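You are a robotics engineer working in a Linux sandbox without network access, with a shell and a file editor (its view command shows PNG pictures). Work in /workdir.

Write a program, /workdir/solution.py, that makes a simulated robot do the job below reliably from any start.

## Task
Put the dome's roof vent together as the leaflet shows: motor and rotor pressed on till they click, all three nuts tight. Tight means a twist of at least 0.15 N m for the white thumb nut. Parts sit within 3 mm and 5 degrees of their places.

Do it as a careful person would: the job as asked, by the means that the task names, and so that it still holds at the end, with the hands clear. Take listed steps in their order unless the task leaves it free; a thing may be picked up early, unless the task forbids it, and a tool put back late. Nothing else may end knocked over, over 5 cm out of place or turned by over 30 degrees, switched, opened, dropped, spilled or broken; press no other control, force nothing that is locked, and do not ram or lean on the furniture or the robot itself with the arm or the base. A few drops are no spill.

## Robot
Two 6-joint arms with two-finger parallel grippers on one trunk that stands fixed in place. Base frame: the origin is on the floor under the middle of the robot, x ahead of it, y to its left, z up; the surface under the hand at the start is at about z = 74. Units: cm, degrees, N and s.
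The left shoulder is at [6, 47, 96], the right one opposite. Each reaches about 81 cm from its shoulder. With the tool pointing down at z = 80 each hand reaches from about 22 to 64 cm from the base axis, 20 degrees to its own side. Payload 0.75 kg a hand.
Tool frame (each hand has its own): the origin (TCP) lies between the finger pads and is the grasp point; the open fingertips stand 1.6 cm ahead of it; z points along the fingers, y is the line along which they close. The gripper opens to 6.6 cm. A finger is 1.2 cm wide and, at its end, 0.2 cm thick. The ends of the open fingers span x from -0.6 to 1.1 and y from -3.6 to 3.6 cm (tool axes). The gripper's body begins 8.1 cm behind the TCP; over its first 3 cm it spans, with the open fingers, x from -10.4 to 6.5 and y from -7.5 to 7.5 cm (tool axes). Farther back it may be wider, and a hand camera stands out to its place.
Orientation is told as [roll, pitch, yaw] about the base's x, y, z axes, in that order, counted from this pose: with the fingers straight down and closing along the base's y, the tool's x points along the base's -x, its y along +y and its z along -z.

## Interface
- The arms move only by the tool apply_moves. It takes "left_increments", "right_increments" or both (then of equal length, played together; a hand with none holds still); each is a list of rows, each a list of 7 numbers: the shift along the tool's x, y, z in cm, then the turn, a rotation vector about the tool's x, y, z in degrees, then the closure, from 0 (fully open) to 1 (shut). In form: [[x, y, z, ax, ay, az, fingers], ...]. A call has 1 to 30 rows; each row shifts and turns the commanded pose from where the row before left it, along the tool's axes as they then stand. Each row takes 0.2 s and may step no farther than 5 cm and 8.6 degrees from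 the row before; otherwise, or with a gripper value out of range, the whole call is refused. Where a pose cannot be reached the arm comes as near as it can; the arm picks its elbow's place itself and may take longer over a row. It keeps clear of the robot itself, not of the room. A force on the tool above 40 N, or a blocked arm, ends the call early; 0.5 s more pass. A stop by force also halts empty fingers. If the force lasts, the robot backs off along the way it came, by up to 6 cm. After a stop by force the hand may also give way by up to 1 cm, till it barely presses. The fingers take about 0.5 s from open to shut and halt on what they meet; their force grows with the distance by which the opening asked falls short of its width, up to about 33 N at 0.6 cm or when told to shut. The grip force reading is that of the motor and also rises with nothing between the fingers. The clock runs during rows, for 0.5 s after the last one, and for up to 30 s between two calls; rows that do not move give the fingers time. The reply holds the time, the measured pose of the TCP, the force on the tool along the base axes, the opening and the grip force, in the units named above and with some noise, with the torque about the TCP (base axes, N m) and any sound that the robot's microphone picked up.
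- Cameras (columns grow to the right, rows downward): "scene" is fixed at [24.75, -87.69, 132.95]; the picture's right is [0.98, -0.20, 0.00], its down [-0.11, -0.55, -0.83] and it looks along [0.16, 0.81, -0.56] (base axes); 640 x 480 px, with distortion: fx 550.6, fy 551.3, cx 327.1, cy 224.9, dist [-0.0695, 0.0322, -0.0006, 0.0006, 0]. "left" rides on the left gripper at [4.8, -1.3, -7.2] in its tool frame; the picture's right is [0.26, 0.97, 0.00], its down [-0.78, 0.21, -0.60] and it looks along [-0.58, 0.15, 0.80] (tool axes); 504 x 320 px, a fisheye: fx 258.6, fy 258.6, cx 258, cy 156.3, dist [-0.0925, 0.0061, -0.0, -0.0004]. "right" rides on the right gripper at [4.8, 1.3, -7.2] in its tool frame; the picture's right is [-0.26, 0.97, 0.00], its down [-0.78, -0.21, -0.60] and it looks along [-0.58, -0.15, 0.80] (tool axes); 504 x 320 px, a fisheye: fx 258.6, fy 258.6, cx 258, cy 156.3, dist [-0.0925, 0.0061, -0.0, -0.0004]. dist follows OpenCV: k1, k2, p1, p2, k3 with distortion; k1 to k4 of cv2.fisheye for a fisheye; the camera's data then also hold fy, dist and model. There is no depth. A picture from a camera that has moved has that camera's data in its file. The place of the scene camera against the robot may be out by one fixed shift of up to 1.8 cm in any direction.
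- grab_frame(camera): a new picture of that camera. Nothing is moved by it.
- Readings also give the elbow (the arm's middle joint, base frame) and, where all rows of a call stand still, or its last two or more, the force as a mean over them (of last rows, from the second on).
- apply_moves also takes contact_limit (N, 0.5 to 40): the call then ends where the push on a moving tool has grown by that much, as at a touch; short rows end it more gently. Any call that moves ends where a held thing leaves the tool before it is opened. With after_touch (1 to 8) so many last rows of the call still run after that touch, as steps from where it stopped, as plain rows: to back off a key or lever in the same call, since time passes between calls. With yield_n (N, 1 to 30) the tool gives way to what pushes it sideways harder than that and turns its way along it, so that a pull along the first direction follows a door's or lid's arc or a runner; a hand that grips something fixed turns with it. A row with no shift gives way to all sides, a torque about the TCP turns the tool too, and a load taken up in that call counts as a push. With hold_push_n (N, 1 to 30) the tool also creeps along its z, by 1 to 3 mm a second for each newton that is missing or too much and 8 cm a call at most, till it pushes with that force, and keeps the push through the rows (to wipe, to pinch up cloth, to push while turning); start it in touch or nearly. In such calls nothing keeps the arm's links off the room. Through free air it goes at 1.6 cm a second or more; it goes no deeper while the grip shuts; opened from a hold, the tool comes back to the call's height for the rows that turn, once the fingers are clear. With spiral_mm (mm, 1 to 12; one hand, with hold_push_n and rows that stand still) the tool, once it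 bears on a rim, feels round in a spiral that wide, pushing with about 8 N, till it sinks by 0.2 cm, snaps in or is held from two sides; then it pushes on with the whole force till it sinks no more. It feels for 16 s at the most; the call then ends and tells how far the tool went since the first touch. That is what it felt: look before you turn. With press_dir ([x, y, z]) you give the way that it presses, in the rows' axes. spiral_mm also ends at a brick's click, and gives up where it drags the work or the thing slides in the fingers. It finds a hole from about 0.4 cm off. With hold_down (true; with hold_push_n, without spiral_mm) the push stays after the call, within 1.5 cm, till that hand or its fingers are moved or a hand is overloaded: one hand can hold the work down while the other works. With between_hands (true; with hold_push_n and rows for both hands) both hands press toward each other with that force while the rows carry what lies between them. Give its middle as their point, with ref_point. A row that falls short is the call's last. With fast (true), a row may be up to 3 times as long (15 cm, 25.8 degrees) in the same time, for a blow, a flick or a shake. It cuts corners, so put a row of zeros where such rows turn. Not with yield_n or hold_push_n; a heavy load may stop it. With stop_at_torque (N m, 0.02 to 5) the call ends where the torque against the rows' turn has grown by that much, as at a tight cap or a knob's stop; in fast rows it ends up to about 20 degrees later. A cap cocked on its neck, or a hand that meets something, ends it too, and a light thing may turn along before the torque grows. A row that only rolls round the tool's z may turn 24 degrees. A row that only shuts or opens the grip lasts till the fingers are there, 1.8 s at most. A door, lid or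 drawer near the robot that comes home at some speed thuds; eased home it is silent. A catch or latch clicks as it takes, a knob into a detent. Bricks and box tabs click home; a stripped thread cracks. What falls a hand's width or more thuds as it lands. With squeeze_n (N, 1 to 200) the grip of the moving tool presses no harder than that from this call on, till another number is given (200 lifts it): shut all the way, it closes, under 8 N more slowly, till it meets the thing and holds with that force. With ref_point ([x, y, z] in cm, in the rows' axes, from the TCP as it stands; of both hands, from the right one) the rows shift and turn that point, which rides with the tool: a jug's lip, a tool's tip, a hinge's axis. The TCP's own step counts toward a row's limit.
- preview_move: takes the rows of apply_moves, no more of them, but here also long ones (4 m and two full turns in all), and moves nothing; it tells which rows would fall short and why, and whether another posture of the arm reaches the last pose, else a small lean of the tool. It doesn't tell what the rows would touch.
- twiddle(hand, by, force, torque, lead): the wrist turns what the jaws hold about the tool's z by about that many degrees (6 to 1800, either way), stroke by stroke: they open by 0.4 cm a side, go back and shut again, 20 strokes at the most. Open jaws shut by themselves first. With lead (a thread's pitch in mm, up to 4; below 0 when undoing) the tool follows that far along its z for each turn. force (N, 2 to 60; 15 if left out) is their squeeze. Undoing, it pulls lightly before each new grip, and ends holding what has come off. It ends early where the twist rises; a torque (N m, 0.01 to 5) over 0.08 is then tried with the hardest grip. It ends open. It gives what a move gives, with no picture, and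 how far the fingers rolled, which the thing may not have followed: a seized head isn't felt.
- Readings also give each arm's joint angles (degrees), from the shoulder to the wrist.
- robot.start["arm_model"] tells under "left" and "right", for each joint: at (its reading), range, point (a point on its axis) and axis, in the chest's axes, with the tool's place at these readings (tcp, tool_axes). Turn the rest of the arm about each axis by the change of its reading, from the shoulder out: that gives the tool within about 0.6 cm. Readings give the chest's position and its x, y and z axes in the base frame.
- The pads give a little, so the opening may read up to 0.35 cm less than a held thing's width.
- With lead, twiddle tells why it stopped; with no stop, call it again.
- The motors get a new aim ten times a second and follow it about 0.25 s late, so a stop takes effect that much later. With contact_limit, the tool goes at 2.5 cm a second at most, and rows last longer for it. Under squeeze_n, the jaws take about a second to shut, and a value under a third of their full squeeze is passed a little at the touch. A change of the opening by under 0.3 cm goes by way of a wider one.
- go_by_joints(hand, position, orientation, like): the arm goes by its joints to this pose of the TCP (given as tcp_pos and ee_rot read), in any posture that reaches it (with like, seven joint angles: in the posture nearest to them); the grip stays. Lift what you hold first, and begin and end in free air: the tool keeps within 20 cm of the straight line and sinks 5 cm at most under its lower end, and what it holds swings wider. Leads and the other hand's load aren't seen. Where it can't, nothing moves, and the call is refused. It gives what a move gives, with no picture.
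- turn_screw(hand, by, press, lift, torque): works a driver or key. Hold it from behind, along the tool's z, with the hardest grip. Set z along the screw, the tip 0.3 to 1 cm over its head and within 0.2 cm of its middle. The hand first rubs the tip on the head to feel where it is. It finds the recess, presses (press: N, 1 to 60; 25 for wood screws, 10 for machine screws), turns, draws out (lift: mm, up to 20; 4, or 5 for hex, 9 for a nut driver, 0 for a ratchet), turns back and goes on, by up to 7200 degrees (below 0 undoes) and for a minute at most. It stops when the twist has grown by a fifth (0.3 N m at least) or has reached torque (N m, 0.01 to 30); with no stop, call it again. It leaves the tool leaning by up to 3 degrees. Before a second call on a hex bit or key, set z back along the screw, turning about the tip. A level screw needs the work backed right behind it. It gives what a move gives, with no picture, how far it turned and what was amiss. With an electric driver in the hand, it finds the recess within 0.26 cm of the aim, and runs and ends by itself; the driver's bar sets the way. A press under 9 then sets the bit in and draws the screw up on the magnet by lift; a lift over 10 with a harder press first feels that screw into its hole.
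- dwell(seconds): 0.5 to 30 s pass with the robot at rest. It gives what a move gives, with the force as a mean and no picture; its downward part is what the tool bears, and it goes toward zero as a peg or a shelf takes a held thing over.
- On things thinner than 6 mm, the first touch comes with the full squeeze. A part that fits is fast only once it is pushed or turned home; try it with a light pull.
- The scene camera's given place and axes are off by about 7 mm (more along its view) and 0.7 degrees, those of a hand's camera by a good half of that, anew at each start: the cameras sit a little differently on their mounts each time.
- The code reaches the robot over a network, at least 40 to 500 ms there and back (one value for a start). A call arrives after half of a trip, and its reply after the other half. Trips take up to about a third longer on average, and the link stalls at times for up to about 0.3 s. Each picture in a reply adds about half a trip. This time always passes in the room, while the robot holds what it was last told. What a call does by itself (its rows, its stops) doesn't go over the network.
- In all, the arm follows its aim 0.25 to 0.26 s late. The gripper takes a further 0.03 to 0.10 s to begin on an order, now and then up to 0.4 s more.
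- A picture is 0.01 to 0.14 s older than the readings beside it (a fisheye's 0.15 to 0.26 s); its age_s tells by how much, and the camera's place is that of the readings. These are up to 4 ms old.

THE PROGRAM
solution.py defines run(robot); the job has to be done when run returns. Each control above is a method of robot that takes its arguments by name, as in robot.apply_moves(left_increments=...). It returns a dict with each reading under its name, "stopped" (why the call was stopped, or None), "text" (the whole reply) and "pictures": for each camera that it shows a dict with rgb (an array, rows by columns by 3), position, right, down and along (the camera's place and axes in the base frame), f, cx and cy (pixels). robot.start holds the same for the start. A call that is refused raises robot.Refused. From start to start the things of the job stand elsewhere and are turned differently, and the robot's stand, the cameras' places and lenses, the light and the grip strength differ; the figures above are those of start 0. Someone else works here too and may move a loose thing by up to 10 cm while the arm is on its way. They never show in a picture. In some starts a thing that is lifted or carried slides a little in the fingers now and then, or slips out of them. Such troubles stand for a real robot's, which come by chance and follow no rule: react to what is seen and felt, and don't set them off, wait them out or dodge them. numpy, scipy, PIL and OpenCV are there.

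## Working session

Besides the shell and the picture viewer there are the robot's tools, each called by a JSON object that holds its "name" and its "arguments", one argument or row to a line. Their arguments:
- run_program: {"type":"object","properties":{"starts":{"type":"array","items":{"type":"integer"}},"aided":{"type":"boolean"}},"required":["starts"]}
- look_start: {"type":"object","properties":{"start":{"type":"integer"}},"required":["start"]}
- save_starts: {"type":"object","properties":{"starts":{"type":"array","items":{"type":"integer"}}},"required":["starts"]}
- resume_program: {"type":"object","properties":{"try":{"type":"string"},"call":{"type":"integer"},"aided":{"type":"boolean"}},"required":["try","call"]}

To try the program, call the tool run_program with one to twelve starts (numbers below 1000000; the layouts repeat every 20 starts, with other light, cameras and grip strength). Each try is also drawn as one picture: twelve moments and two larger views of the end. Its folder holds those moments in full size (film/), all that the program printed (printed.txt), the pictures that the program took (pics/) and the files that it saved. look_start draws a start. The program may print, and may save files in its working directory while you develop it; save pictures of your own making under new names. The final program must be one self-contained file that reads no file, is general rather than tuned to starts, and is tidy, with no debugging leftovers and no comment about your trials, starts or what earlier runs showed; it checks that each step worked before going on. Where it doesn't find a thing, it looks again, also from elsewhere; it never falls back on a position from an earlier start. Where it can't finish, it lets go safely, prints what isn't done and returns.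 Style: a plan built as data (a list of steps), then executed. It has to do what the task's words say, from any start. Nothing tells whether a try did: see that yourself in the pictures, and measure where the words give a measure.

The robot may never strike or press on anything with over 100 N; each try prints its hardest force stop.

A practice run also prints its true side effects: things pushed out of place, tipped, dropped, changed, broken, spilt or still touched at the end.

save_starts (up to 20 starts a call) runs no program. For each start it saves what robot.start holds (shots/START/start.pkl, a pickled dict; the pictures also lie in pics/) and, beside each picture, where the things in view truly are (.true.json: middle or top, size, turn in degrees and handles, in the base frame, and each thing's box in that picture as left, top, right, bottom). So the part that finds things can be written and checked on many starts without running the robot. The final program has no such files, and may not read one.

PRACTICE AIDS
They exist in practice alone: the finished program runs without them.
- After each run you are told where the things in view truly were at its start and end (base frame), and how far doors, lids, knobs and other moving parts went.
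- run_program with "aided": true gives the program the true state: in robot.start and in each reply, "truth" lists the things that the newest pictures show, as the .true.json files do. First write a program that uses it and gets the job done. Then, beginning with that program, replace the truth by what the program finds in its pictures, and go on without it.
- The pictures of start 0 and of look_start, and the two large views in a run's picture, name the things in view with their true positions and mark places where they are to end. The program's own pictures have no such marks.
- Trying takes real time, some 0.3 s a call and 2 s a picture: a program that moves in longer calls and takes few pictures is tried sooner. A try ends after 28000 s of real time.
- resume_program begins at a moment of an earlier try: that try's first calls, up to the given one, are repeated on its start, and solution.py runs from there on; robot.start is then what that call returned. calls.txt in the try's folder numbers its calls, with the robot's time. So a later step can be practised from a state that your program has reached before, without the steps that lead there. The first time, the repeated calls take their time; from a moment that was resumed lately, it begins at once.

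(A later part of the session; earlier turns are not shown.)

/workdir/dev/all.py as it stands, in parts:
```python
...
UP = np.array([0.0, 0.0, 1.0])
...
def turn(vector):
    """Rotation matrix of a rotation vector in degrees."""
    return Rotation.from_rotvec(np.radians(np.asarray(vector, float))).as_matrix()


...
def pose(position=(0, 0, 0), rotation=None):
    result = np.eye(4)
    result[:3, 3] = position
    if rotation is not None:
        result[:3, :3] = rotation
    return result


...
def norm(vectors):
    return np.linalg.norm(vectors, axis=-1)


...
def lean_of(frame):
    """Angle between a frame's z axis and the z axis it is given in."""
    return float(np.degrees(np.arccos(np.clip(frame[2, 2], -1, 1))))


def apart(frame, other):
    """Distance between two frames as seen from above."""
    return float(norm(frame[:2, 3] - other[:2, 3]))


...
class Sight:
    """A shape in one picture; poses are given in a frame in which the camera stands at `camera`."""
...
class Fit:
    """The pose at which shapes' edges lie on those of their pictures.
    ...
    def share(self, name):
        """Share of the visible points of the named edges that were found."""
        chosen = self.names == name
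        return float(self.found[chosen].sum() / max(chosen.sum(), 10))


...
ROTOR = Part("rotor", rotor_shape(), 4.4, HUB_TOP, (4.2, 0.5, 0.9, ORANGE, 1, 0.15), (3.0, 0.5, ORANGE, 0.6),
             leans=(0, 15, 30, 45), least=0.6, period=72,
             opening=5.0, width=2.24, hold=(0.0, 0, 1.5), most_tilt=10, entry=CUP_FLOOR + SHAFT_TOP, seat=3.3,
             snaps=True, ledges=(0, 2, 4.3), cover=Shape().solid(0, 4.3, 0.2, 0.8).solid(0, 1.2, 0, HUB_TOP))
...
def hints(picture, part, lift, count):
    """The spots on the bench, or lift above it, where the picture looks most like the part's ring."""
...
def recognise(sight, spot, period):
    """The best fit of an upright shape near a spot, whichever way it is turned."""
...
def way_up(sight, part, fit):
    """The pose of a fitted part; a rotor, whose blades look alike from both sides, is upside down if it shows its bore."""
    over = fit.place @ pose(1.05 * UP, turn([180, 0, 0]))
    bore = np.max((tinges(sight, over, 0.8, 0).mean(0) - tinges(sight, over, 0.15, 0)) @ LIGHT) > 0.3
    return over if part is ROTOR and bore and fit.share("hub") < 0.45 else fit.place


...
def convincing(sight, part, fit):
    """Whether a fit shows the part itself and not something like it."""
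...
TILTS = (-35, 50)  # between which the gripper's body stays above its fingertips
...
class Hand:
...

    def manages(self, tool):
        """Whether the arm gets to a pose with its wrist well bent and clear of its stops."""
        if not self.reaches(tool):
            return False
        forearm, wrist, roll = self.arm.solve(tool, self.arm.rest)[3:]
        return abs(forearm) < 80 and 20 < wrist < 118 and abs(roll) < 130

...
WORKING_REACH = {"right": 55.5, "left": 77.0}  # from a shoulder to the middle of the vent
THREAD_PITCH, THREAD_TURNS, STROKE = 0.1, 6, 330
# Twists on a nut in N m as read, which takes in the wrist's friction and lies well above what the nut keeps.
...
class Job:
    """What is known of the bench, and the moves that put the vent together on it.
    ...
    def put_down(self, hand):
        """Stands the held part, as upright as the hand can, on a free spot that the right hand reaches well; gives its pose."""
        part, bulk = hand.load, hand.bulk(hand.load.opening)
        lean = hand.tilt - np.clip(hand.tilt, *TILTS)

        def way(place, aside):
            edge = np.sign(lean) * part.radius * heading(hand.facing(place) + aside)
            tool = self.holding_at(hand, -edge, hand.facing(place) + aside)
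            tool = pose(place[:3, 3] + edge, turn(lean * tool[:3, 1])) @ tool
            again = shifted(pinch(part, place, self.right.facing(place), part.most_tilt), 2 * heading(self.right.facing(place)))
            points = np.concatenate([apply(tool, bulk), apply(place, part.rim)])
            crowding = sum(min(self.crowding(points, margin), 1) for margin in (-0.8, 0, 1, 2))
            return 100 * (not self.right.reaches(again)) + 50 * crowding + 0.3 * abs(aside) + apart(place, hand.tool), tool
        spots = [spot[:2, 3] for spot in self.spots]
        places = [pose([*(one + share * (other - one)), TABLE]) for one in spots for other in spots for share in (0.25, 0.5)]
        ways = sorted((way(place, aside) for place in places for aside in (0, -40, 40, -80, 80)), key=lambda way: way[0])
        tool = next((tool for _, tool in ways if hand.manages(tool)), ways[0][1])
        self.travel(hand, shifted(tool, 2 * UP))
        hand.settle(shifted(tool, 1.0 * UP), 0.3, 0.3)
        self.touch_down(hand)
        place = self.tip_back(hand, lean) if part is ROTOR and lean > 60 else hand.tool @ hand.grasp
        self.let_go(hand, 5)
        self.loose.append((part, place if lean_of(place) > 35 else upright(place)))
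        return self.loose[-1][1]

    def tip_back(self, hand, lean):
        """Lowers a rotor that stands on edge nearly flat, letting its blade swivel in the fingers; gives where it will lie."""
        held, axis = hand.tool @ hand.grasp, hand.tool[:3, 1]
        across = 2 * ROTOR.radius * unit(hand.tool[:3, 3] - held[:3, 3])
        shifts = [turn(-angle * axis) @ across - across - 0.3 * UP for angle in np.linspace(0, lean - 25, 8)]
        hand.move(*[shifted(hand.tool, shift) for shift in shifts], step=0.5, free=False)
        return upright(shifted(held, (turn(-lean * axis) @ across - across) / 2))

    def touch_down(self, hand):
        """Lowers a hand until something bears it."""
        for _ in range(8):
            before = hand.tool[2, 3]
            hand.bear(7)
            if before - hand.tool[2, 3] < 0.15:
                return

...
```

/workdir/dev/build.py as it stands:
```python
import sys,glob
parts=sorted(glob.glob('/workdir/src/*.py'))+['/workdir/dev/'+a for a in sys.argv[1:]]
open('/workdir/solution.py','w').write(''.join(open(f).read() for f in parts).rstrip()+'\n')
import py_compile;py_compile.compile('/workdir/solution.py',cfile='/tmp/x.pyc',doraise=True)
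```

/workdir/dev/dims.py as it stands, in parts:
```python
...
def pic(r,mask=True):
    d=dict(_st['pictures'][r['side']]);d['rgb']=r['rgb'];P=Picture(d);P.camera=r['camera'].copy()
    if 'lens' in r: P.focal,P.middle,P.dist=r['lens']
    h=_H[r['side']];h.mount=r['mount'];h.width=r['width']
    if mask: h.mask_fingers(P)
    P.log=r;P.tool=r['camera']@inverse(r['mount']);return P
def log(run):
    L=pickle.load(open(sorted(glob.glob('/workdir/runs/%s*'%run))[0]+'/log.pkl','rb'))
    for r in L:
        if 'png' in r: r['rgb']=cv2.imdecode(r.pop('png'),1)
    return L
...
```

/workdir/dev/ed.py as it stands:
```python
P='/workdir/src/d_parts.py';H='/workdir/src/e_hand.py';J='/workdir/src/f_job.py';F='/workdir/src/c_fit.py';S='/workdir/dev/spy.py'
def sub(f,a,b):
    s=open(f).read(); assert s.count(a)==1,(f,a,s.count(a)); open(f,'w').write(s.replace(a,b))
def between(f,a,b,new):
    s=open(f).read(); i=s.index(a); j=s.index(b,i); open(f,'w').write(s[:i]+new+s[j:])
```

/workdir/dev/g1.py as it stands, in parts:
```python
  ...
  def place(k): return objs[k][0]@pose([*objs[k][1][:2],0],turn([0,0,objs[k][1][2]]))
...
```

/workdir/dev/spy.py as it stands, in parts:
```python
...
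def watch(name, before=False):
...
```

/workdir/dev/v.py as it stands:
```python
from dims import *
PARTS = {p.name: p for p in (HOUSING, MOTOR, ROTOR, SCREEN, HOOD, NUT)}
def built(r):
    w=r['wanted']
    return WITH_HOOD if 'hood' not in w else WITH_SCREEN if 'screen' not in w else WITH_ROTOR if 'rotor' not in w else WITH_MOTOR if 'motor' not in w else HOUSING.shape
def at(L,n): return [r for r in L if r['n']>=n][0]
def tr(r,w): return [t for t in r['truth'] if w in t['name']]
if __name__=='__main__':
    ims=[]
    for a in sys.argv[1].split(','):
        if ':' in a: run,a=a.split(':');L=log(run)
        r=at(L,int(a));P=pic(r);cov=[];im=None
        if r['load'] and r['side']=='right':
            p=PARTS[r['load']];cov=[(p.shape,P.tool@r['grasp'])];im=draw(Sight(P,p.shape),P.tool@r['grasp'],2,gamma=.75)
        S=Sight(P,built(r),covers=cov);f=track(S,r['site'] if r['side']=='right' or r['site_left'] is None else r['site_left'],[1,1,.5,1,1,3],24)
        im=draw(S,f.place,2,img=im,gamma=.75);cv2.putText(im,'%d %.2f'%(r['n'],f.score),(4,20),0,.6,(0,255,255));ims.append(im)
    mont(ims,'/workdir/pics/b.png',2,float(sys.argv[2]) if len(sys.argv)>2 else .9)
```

```bash
cd /workdir/dev && cat > e.py <<'E'
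from ed import *
sub(J,'''        lean = hand.tilt - np.clip(hand.tilt, *TILTS)
''','''        lean = min(hand.tilt - np.clip(hand.tilt, *TILTS), TOPPLING if part is ROTOR else 180)
''')
sub(J,'''        tool = next((tool for _, tool in ways if hand.manages(tool)), ways[0][1])
''','''        _, tool, place = next((way for way in ways if hand.manages(way[1], 155)), ways[0])
''')
sub(J,"+ apart(place, hand.tool), tool\n","+ apart(place, hand.tool), tool, place\n")
sub(J,'''        place = self.tip_back(hand, lean) if part is ROTOR and lean > 60 else hand.tool @ hand.grasp
''','''        place = place if lean == TOPPLING else hand.tool @ hand.grasp
''')
between(J,"    def tip_back(","    def touch_down(","")
sub(J,"THREAD_PITCH, THREAD_TURNS,","TOPPLING = 72  # the lean from which a rotor that stands on edge falls the right way up\nTHREAD_PITCH, THREAD_TURNS,")
sub(H,"def manages(self, tool):","def manages(self, tool, most_roll=130):")
sub(H,"abs(roll) < 130","abs(roll) < most_roll")
E
python3 e.py; cat > opt_drop2.py <<'E'
ATTEMPTS = 4; LAST = 2; LATE = 0.72; SEED = 1
def DROPS(rng):
    rng.uniform(); return {'rotor': 1}
SEEKS = [0]
def views(self, hands, _v=Job.views):
    SEEKS[0] += len(hands) == 2
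    if SEEKS[0] > 3: raise RuntimeError('end')
    return _v(self, hands)
Job.views = views
watch('touch_down')
E
cat > t47.py <<'E'
from v import *
# upside-down rotor: scores of the upright and the upturned model in all pictures that show it
ims=[]
for run in ('052_start251','052_start253','052_start255','052_start257','052_start260','053_start260'):
    L=log(run)
    for r in L:
        t=tr(r,'rotor')
        if not t or t[0]['tilt']<170 or r['load']: continue
        t=t[0];P=pic(r);S=Sight(P,ROTOR.shape)
        spot=np.array([*t['centre'][:2],74])
        if norm(spot-P.camera[:3,3])>45: continue
        hs=[h for h in hints(P,ROTOR,0,3) if norm(h-spot)<4]
        f=recognise(S,hs[0] if hs else spot,72)
        over=f.place@pose(1.05*UP,turn([180,0,0]))
        g=Fit([S],over,[.5,.5,.5,1,1,5])
        print(run,r['n'],r['side'][0],r['where'][-2],'d%.0f'%norm(spot-P.camera[:3,3]),len(hs),'%.2f/%d hub %.2f conv %d flip %d | %.2f/%d'%(f.score,f.count,f.share('hub'),convincing(S,ROTOR,f),lean_of(way_up(S,ROTOR,f))>90,g.score,g.count),(f.place[:3,3]-spot).round(1))
E
python3 t47.py | head -120
```

```text
052_start251 131 r overlook d24 0 0.00/0 hub 0.00 conv 0 flip 0 | 0.00/0 [0. 0. 0.]
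052_start251 133 r sits d22 0 0.00/0 hub 0.00 conv 0 flip 0 | 0.00/0 [0. 0. 0.]
052_start251 135 r strays d24 0 0.00/0 hub 0.00 conv 0 flip 0 | 0.00/0 [0. 0. 0.]
052_start251 137 r views d35 3 0.71/117 hub 0.27 conv 1 flip 1 | 0.87/103 [ 0.5 -0.4  0.7]
052_start251 139 r inspect d18 3 0.70/117 hub 0.21 conv 1 flip 1 | 0.82/103 [ 0.3 -0.4  1.2]
052_start251 142 r take d14 3 0.40/110 hub 0.97 conv 0 flip 0 | 0.17/95 [ 0.3 -0.4  0.3]
052_start251 147 r take d12 3 0.41/103 hub 0.95 conv 0 flip 0 | 0.77/83 [ 0.3 -0.4  0.1]
052_start251 153 r overlook d24 0 0.00/0 hub 0.00 conv 0 flip 0 | 0.00/0 [0. 0. 0.]
052_start251 155 r sits d21 0 0.00/0 hub 0.00 conv 0 flip 0 | 0.00/0 [0. 0. 0.]
052_start251 157 r strays d24 0 0.00/0 hub 0.00 conv 0 flip 0 | 0.00/0 [0. 0. 0.]
052_start253 114 r overlook d29 0 0.00/0 hub 0.00 conv 0 flip 0 | 0.00/0 [0. 0. 0.]
052_start253 116 r sits d28 0 0.00/0 hub 0.00 conv 0 flip 0 | 0.00/0 [0. 0. 0.]
052_start253 118 r strays d29 0 0.00/0 hub 0.00 conv 0 flip 0 | 0.00/0 [0. 0. 0.]
052_start253 120 r views d35 3 0.67/99 hub 0.41 conv 1 flip 1 | 0.83/86 [-1.1  0.1  0.4]
052_start253 122 r inspect d18 3 0.67/117 hub 0.12 conv 1 flip 1 | 0.79/103 [-0.6  0.   1.2]
052_start253 126 r take d14 3 0.41/114 hub 0.94 conv 0 flip 0 | 0.77/94 [-0.7  0.1  0.2]
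052_start253 131 r take d12 3 0.38/104 hub 0.77 conv 0 flip 0 | 0.74/86 [-0.6  0.1  0. ]
052_start253 137 r overlook d29 0 0.00/0 hub 0.00 conv 0 flip 0 | 0.00/0 [0. 0. 0.]
052_start253 139 r sits d28 0 0.00/0 hub 0.00 conv 0 flip 0 | 0.00/0 [0. 0. 0.]
052_start253 141 r views d34 3 0.68/102 hub 0.38 conv 1 flip 1 | 0.84/86 [-1.1  0.1  0.4]
052_start253 143 r inspect d18 3 0.40/117 hub 0.93 conv 0 flip 0 | 0.79/103 [-0.6 -0.1  0.1]
052_start253 147 r take d14 3 0.40/114 hub 0.94 conv 0 flip 0 | 0.77/95 [-0.7 -0.   0.1]
052_start253 153 r take d12 3 0.37/106 hub 0.87 conv 0 flip 0 | 0.21/91 [-0.7  0.   0.2]
052_start253 159 r overlook d29 0 0.00/0 hub 0.00 conv 0 flip 0 | 0.00/0 [0. 0. 0.]
052_start253 161 r sits d28 0 0.00/0 hub 0.00 conv 0 flip 0 | 0.00/0 [0. 0. 0.]
052_start255 155 r overlook d30 0 0.00/0 hub 0.00 conv 0 flip 0 | 0.00/0 [0. 0. 0.]
052_start255 157 r sits d28 0 0.00/0 hub 0.00 conv 0 flip 0 | 0.00/0 [0. 0. 0.]
052_start255 159 r strays d29 0 0.00/0 hub 0.00 conv 0 flip 0 | 0.00/0 [0. 0. 0.]
052_start255 161 r views d38 2 0.68/117 hub 0.22 conv 1 flip 1 | 0.87/104 [1.5 0.8 0.5]
052_start255 163 r inspect d17 3 0.69/117 hub 0.16 conv 1 flip 1 | 0.81/103 [0.7 0.6 1.2]
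052_start255 165 r take d14 3 0.26/110 hub 0.20 conv 0 flip 1 | 0.78/91 [0.7 0.9 0.2]
052_start255 171 r take d12 3 0.38/104 hub 0.89 conv 0 flip 0 | 0.76/85 [0.6 0.5 0.1]
052_start255 177 r overlook d29 0 0.00/0 hub 0.00 conv 0 flip 0 | 0.00/0 [0. 0. 0.]
052_start255 179 r sits d28 0 0.00/0 hub 0.00 conv 0 flip 0 | 0.00/0 [0. 0. 0.]
052_start255 181 r views d38 3 0.70/117 hub 0.23 conv 1 flip 1 | 0.86/104 [1.5 0.8 0.5]
052_start255 183 r inspect d17 3 0.69/117 hub 0.14 conv 1 flip 1 | 0.81/103 [0.6 0.5 1.2]
052_start255 185 r take d13 3 0.40/108 hub 0.92 conv 0 flip 0 | 0.79/93 [0.6 0.5 0.1]
052_start255 190 r take d12 3 0.39/102 hub 0.89 conv 0 flip 0 | 0.75/84 [0.7 0.5 0.1]
052_start255 196 r overlook d29 0 0.00/0 hub 0.00 conv 0 flip 0 | 0.00/0 [0. 0. 0.]
052_start255 198 r sits d28 0 0.00/0 hub 0.00 conv 0 flip 0 | 0.00/0 [0. 0. 0.]
052_start257 155 r overlook d23 0 0.00/0 hub 0.00 conv 0 flip 0 | 0.00/0 [0. 0. 0.]
052_start257 157 r sits d21 0 0.00/0 hub 0.00 conv 0 flip 0 | 0.00/0 [0. 0. 0.]
052_start257 159 r strays d23 0 0.18/4 hub 0.00 conv 0 flip 0 | 0.19/4 [ 0.1  0.5 -0. ]
052_start257 161 r views d36 3 0.65/117 hub 0.28 conv 1 flip 1 | 0.85/103 [ 0.9 -0.5  0.6]
052_start257 163 r inspect d18 3 0.69/117 hub 0.18 conv 1 flip 1 | 0.78/103 [ 0.6 -0.6  1.2]
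052_start257 165 r inspect d17 3 0.68/117 hub 0.17 conv 1 flip 1 | 0.80/103 [ 0.7 -0.6  1.2]
052_start257 167 r inspect d17 3 0.70/115 hub 0.25 conv 1 flip 1 | 0.78/100 [ 0.6 -0.4  1.2]
052_start257 169 r inspect d17 3 0.68/117 hub 0.14 conv 1 flip 1 | 0.78/103 [ 0.6 -0.5  1.2]
052_start257 172 r take d13 3 0.52/104 hub 0.93 conv 0 flip 0 | 0.72/87 [ 0.6 -0.6  0.2]
052_start257 174 r take d11 3 0.51/101 hub 0.91 conv 0 flip 0 | 0.47/84 [ 0.5 -0.6  0.2]
052_start257 180 r overlook d24 0 0.77/13 hub 0.00 conv 0 flip 0 | 0.78/13 [ 0.9 -0.9  0. ]
052_start257 182 r sits d21 0 0.00/0 hub 0.00 conv 0 flip 0 | 0.00/0 [0. 0. 0.]
052_start257 184 r strays d23 0 0.82/14 hub 0.00 conv 0 flip 0 | 0.82/14 [ 0.9 -1.   0. ]
052_start257 186 r views d36 3 0.63/117 hub 0.21 conv 1 flip 1 | 0.86/104 [ 0.9 -0.4  0.6]
052_start257 188 r inspect d17 3 0.69/117 hub 0.19 conv 1 flip 1 | 0.79/102 [ 0.5 -0.6  1.2]
052_start257 190 r inspect d17 3 0.69/117 hub 0.17 conv 1 flip 1 | 0.82/103 [ 0.6 -0.6  1.2]
052_start257 192 r inspect d17 3 0.69/117 hub 0.21 conv 1 flip 1 | 0.78/102 [ 0.5 -0.4  1.2]
052_start257 194 r inspect d17 3 0.67/117 hub 0.11 conv 1 flip 1 | 0.78/102 [ 0.5 -0.5  1.2]
052_start257 197 r take d13 3 0.50/104 hub 0.92 conv 0 flip 0 | 0.71/87 [ 0.5 -0.6  0.2]
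052_start257 200 r take d12 3 0.47/101 hub 0.86 conv 0 flip 0 | 0.58/84 [ 0.5 -0.6  0.2]
052_start257 206 r overlook d24 0 0.75/13 hub 0.00 conv 0 flip 0 | 0.82/14 [ 1.  -0.9  0. ]
052_start257 208 r sits d21 0 0.00/0 hub 0.00 conv 0 flip 0 | 0.00/0 [0. 0. 0.]
052_start257 210 r strays d23 0 0.28/5 hub 0.00 conv 0 flip 0 | 0.29/6 [ 0.1  0.4 -0. ]
052_start260 125 r overlook d26 0 0.00/0 hub 0.00 conv 0 flip 0 | 0.00/0 [0. 0. 0.]
052_start260 127 r sits d25 0 0.00/0 hub 0.00 conv 0 flip 0 | 0.00/0 [0. 0. 0.]
052_start260 129 r strays d26 0 0.00/0 hub 0.00 conv 0 flip 0 | 0.00/0 [0. 0. 0.]
052_start260 131 r views d36 3 0.71/117 hub 0.29 conv 1 flip 1 | 0.86/104 [-0.   0.2  0.7]
052_start260 133 r inspect d18 3 0.69/117 hub 0.17 conv 1 flip 1 | 0.82/103 [0.1 0.5 1.2]
052_start260 136 r take d14 3 0.64/107 hub 0.14 conv 1 flip 1 | 0.77/92 [0.  0.5 1.2]
052_start260 138 r take d12 3 0.41/102 hub 0.87 conv 0 flip 0 | 0.31/85 [0.1 0.5 0.1]
052_start260 144 r overlook d26 0 0.00/0 hub 0.00 conv 0 flip 0 | 0.00/0 [0. 0. 0.]
052_start260 146 r sits d24 0 0.00/0 hub 0.00 conv 0 flip 0 | 0.00/0 [0. 0. 0.]
052_start260 148 r views d35 3 0.71/117 hub 0.27 conv 1 flip 1 | 0.86/103 [0.  0.2 0.7]
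052_start260 150 r inspect d18 3 0.69/117 hub 0.15 conv 1 flip 1 | 0.83/103 [0.1 0.5 1.1]
052_start260 153 r take d14 3 0.40/114 hub 0.93 conv 0 flip 0 | 0.77/93 [0.2 0.6 0.1]
052_start260 155 r take d12 3 0.40/101 hub 0.90 conv 0 flip 0 | 0.73/81 [0.1 0.6 0.1]
052_start260 161 r overlook d26 0 0.00/0 hub 0.00 conv 0 flip 0 | 0.00/0 [0. 0. 0.]
052_start260 163 r sits d24 0 0.00/0 hub 0.00 conv 0 flip 0 | 0.00/0 [0. 0. 0.]
052_start260 165 r views d35 3 0.71/117 hub 0.27 conv 1 flip 1 | 0.87/103 [-0.   0.2  0.7]
052_start260 167 r inspect d18 3 0.69/117 hub 0.16 conv 1 flip 1 | 0.81/103 [0.1 0.5 1.2]
052_start260 170 r take d14 3 0.41/114 hub 0.94 conv 0 flip 0 | 0.77/93 [0.1 0.6 0.1]
052_start260 173 r take d12 3 0.41/103 hub 0.91 conv 0 flip 0 | 0.36/84 [0.1 0.5 0.1]
052_start260 179 r overlook d26 0 0.00/0 hub 0.00 conv 0 flip 0 | 0.00/0 [0. 0. 0.]
052_start260 181 r sits d24 0 0.00/0 hub 0.00 conv 0 flip 0 | 0.00/0 [0. 0. 0.]
053_start260 117 r inspect d18 3 0.65/108 hub 0.10 conv 1 flip 1 | 0.79/94 [0.  0.4 1.2]
053_start260 119 r take d14 3 0.43/86 hub 0.95 conv 0 flip 0 | 0.32/76 [0.2 0.6 0.2]
053_start260 123 r take d12 3 0.43/85 hub 0.88 conv 0 flip 0 | 0.30/73 [0.2 0.6 0.3]
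053_start260 138 r overlook d41 3 0.69/90 hub 0.45 conv 1 flip 0 | 0.74/79 [0.1 2.3 0.2]
053_start260 144 l inspect d18 3 0.36/117 hub 0.27 conv 0 flip 0 | 0.36/103 [0.4 2.3 0.2]
053_start260 147 r views d37 1 0.86/30 hub 0.00 conv 0 flip 0 | 0.91/30 [0.3 1.4 0.1]
053_start260 153 r views d39 3 0.71/116 hub 0.39 conv 1 flip 1 | 0.85/105 [0.3 1.7 0.4]
053_start260 156 l inspect d18 3 0.28/117 hub 0.26 conv 0 flip 0 | 0.26/103 [1.8 0.5 0. ]
053_start260 159 r views d38 0 0.00/0 hub 0.00 conv 0 flip 0 | 0.00/0 [0. 0. 0.]
053_start260 161 r views d31 1 0.80/24 hub 0.00 conv 0 flip 1 | 0.78/24 [0.4 1.7 0. ]
053_start260 163 r views d40 0 0.00/0 hub 0.00 conv 0 flip 0 | 0.00/0 [0. 0. 0.]
053_start260 166 l views d33 3 0.71/117 hub 0.46 conv 1 flip 0 | 0.84/103 [ 0.3 -2.7  0.6]
053_start260 168 l inspect d18 3 0.49/117 hub 0.15 conv 0 flip 1 | 0.79/103 [-0.  -1.8  1.1]
053_start260 170 l views d28 0 0.00/0 hub 0.00 conv 0 flip 0 | 0.00/0 [0. 0. 0.]
053_start260 173 r strays d41 2 0.76/47 hub 0.65 conv 0 flip 0 | 0.67/53 [0.1 2.5 0.1]
053_start260 176 l inspect d19 3 0.55/117 hub 0.15 conv 0 flip 1 | 0.79/103 [ 0.  -1.8  1.2]
053_start260 178 l inspect d19 3 0.56/117 hub 0.16 conv 0 flip 1 | 0.75/102 [-0.1 -1.9  1.1]
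053_start260 180 l inspect d18 3 0.44/117 hub 0.86 conv 0 flip 0 | 0.73/103 [ 0.  -2.   0.1]
053_start260 182 l inspect d18 3 0.56/117 hub 0.14 conv 0 flip 1 | 0.79/103 [ 0.  -1.8  1.3]
053_start260 184 l take d16 3 0.48/97 hub 0.17 conv 0 flip 1 | 0.67/76 [-0.5 -1.5  0.4]
053_start260 190 r overlook d37 3 0.73/59 hub 0.53 conv 1 flip 0 | 0.73/64 [0.3 2.2 0.2]
053_start260 194 r views d37 1 0.92/22 hub 0.00 conv 0 flip 1 | 0.92/22 [0.8 1.  0. ]
053_start260 200 r views d36 2 0.70/112 hub 0.36 conv 1 flip 1 | 0.85/100 [0.3 1.5 0.5]
053_start260 203 l inspect d19 3 0.41/101 hub 0.76 conv 0 flip 0 | 0.72/86 [ 0.3 -1.6  0.4]
053_start260 206 r views d38 1 0.78/33 hub 0.00 conv 0 flip 0 | 0.84/33 [1.4 1.6 0.1]
053_start260 208 r views d30 3 0.63/111 hub 0.16 conv 1 flip 1 | 0.82/96 [0.1 0.9 0.8]
053_start260 211 l inspect d19 2 0.38/105 hub 0.78 conv 0 flip 0 | 0.74/89 [ 0.3 -1.6  0.4]
053_start260 214 r views d38 0 0.00/0 hub 0.00 conv 0 flip 0 | 0.00/0 [0. 0. 0.]
053_start260 217 l views d34 2 0.51/117 hub 0.84 conv 0 flip 0 | 0.78/104 [ 0.5 -2.4  0. ]
053_start260 219 l views d28 1 0.64/89 hub 0.88 conv 1 flip 0 | 0.87/75 [ 0.8 -2.1  0.2]
053_start260 221 l inspect d17 3 0.53/115 hub 0.16 conv 0 flip 1 | 0.77/101 [ 0.1 -1.7  1.2]
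053_start260 224 r strays d37 3 0.69/58 hub 0.51 conv 1 flip 0 | 0.67/63 [0.1 2.6 0.1]
053_start260 227 l inspect d19 2 0.54/116 hub 0.15 conv 0 flip 1 | 0.77/101 [ 0.2 -1.8  1.2]
053_start260 229 l inspect d18 3 0.58/115 hub 0.16 conv 0 flip 1 | 0.75/100 [ 0.1 -1.8  1.2]
053_start260 231 l inspect d18 2 0.56/117 hub 0.16 conv 0 flip 1 | 0.76/103 [ 0.2 -1.8  1.1]
053_start260 233 l inspect d18 2 0.55/117 hub 0.14 conv 0 flip 1 | 0.78/103 [ 0.2 -1.7  1.3]
```

```bash
cd /workdir && python3 dev/build.py spy.py drop.py opt_drop2.py
```

```text
(no output)
```

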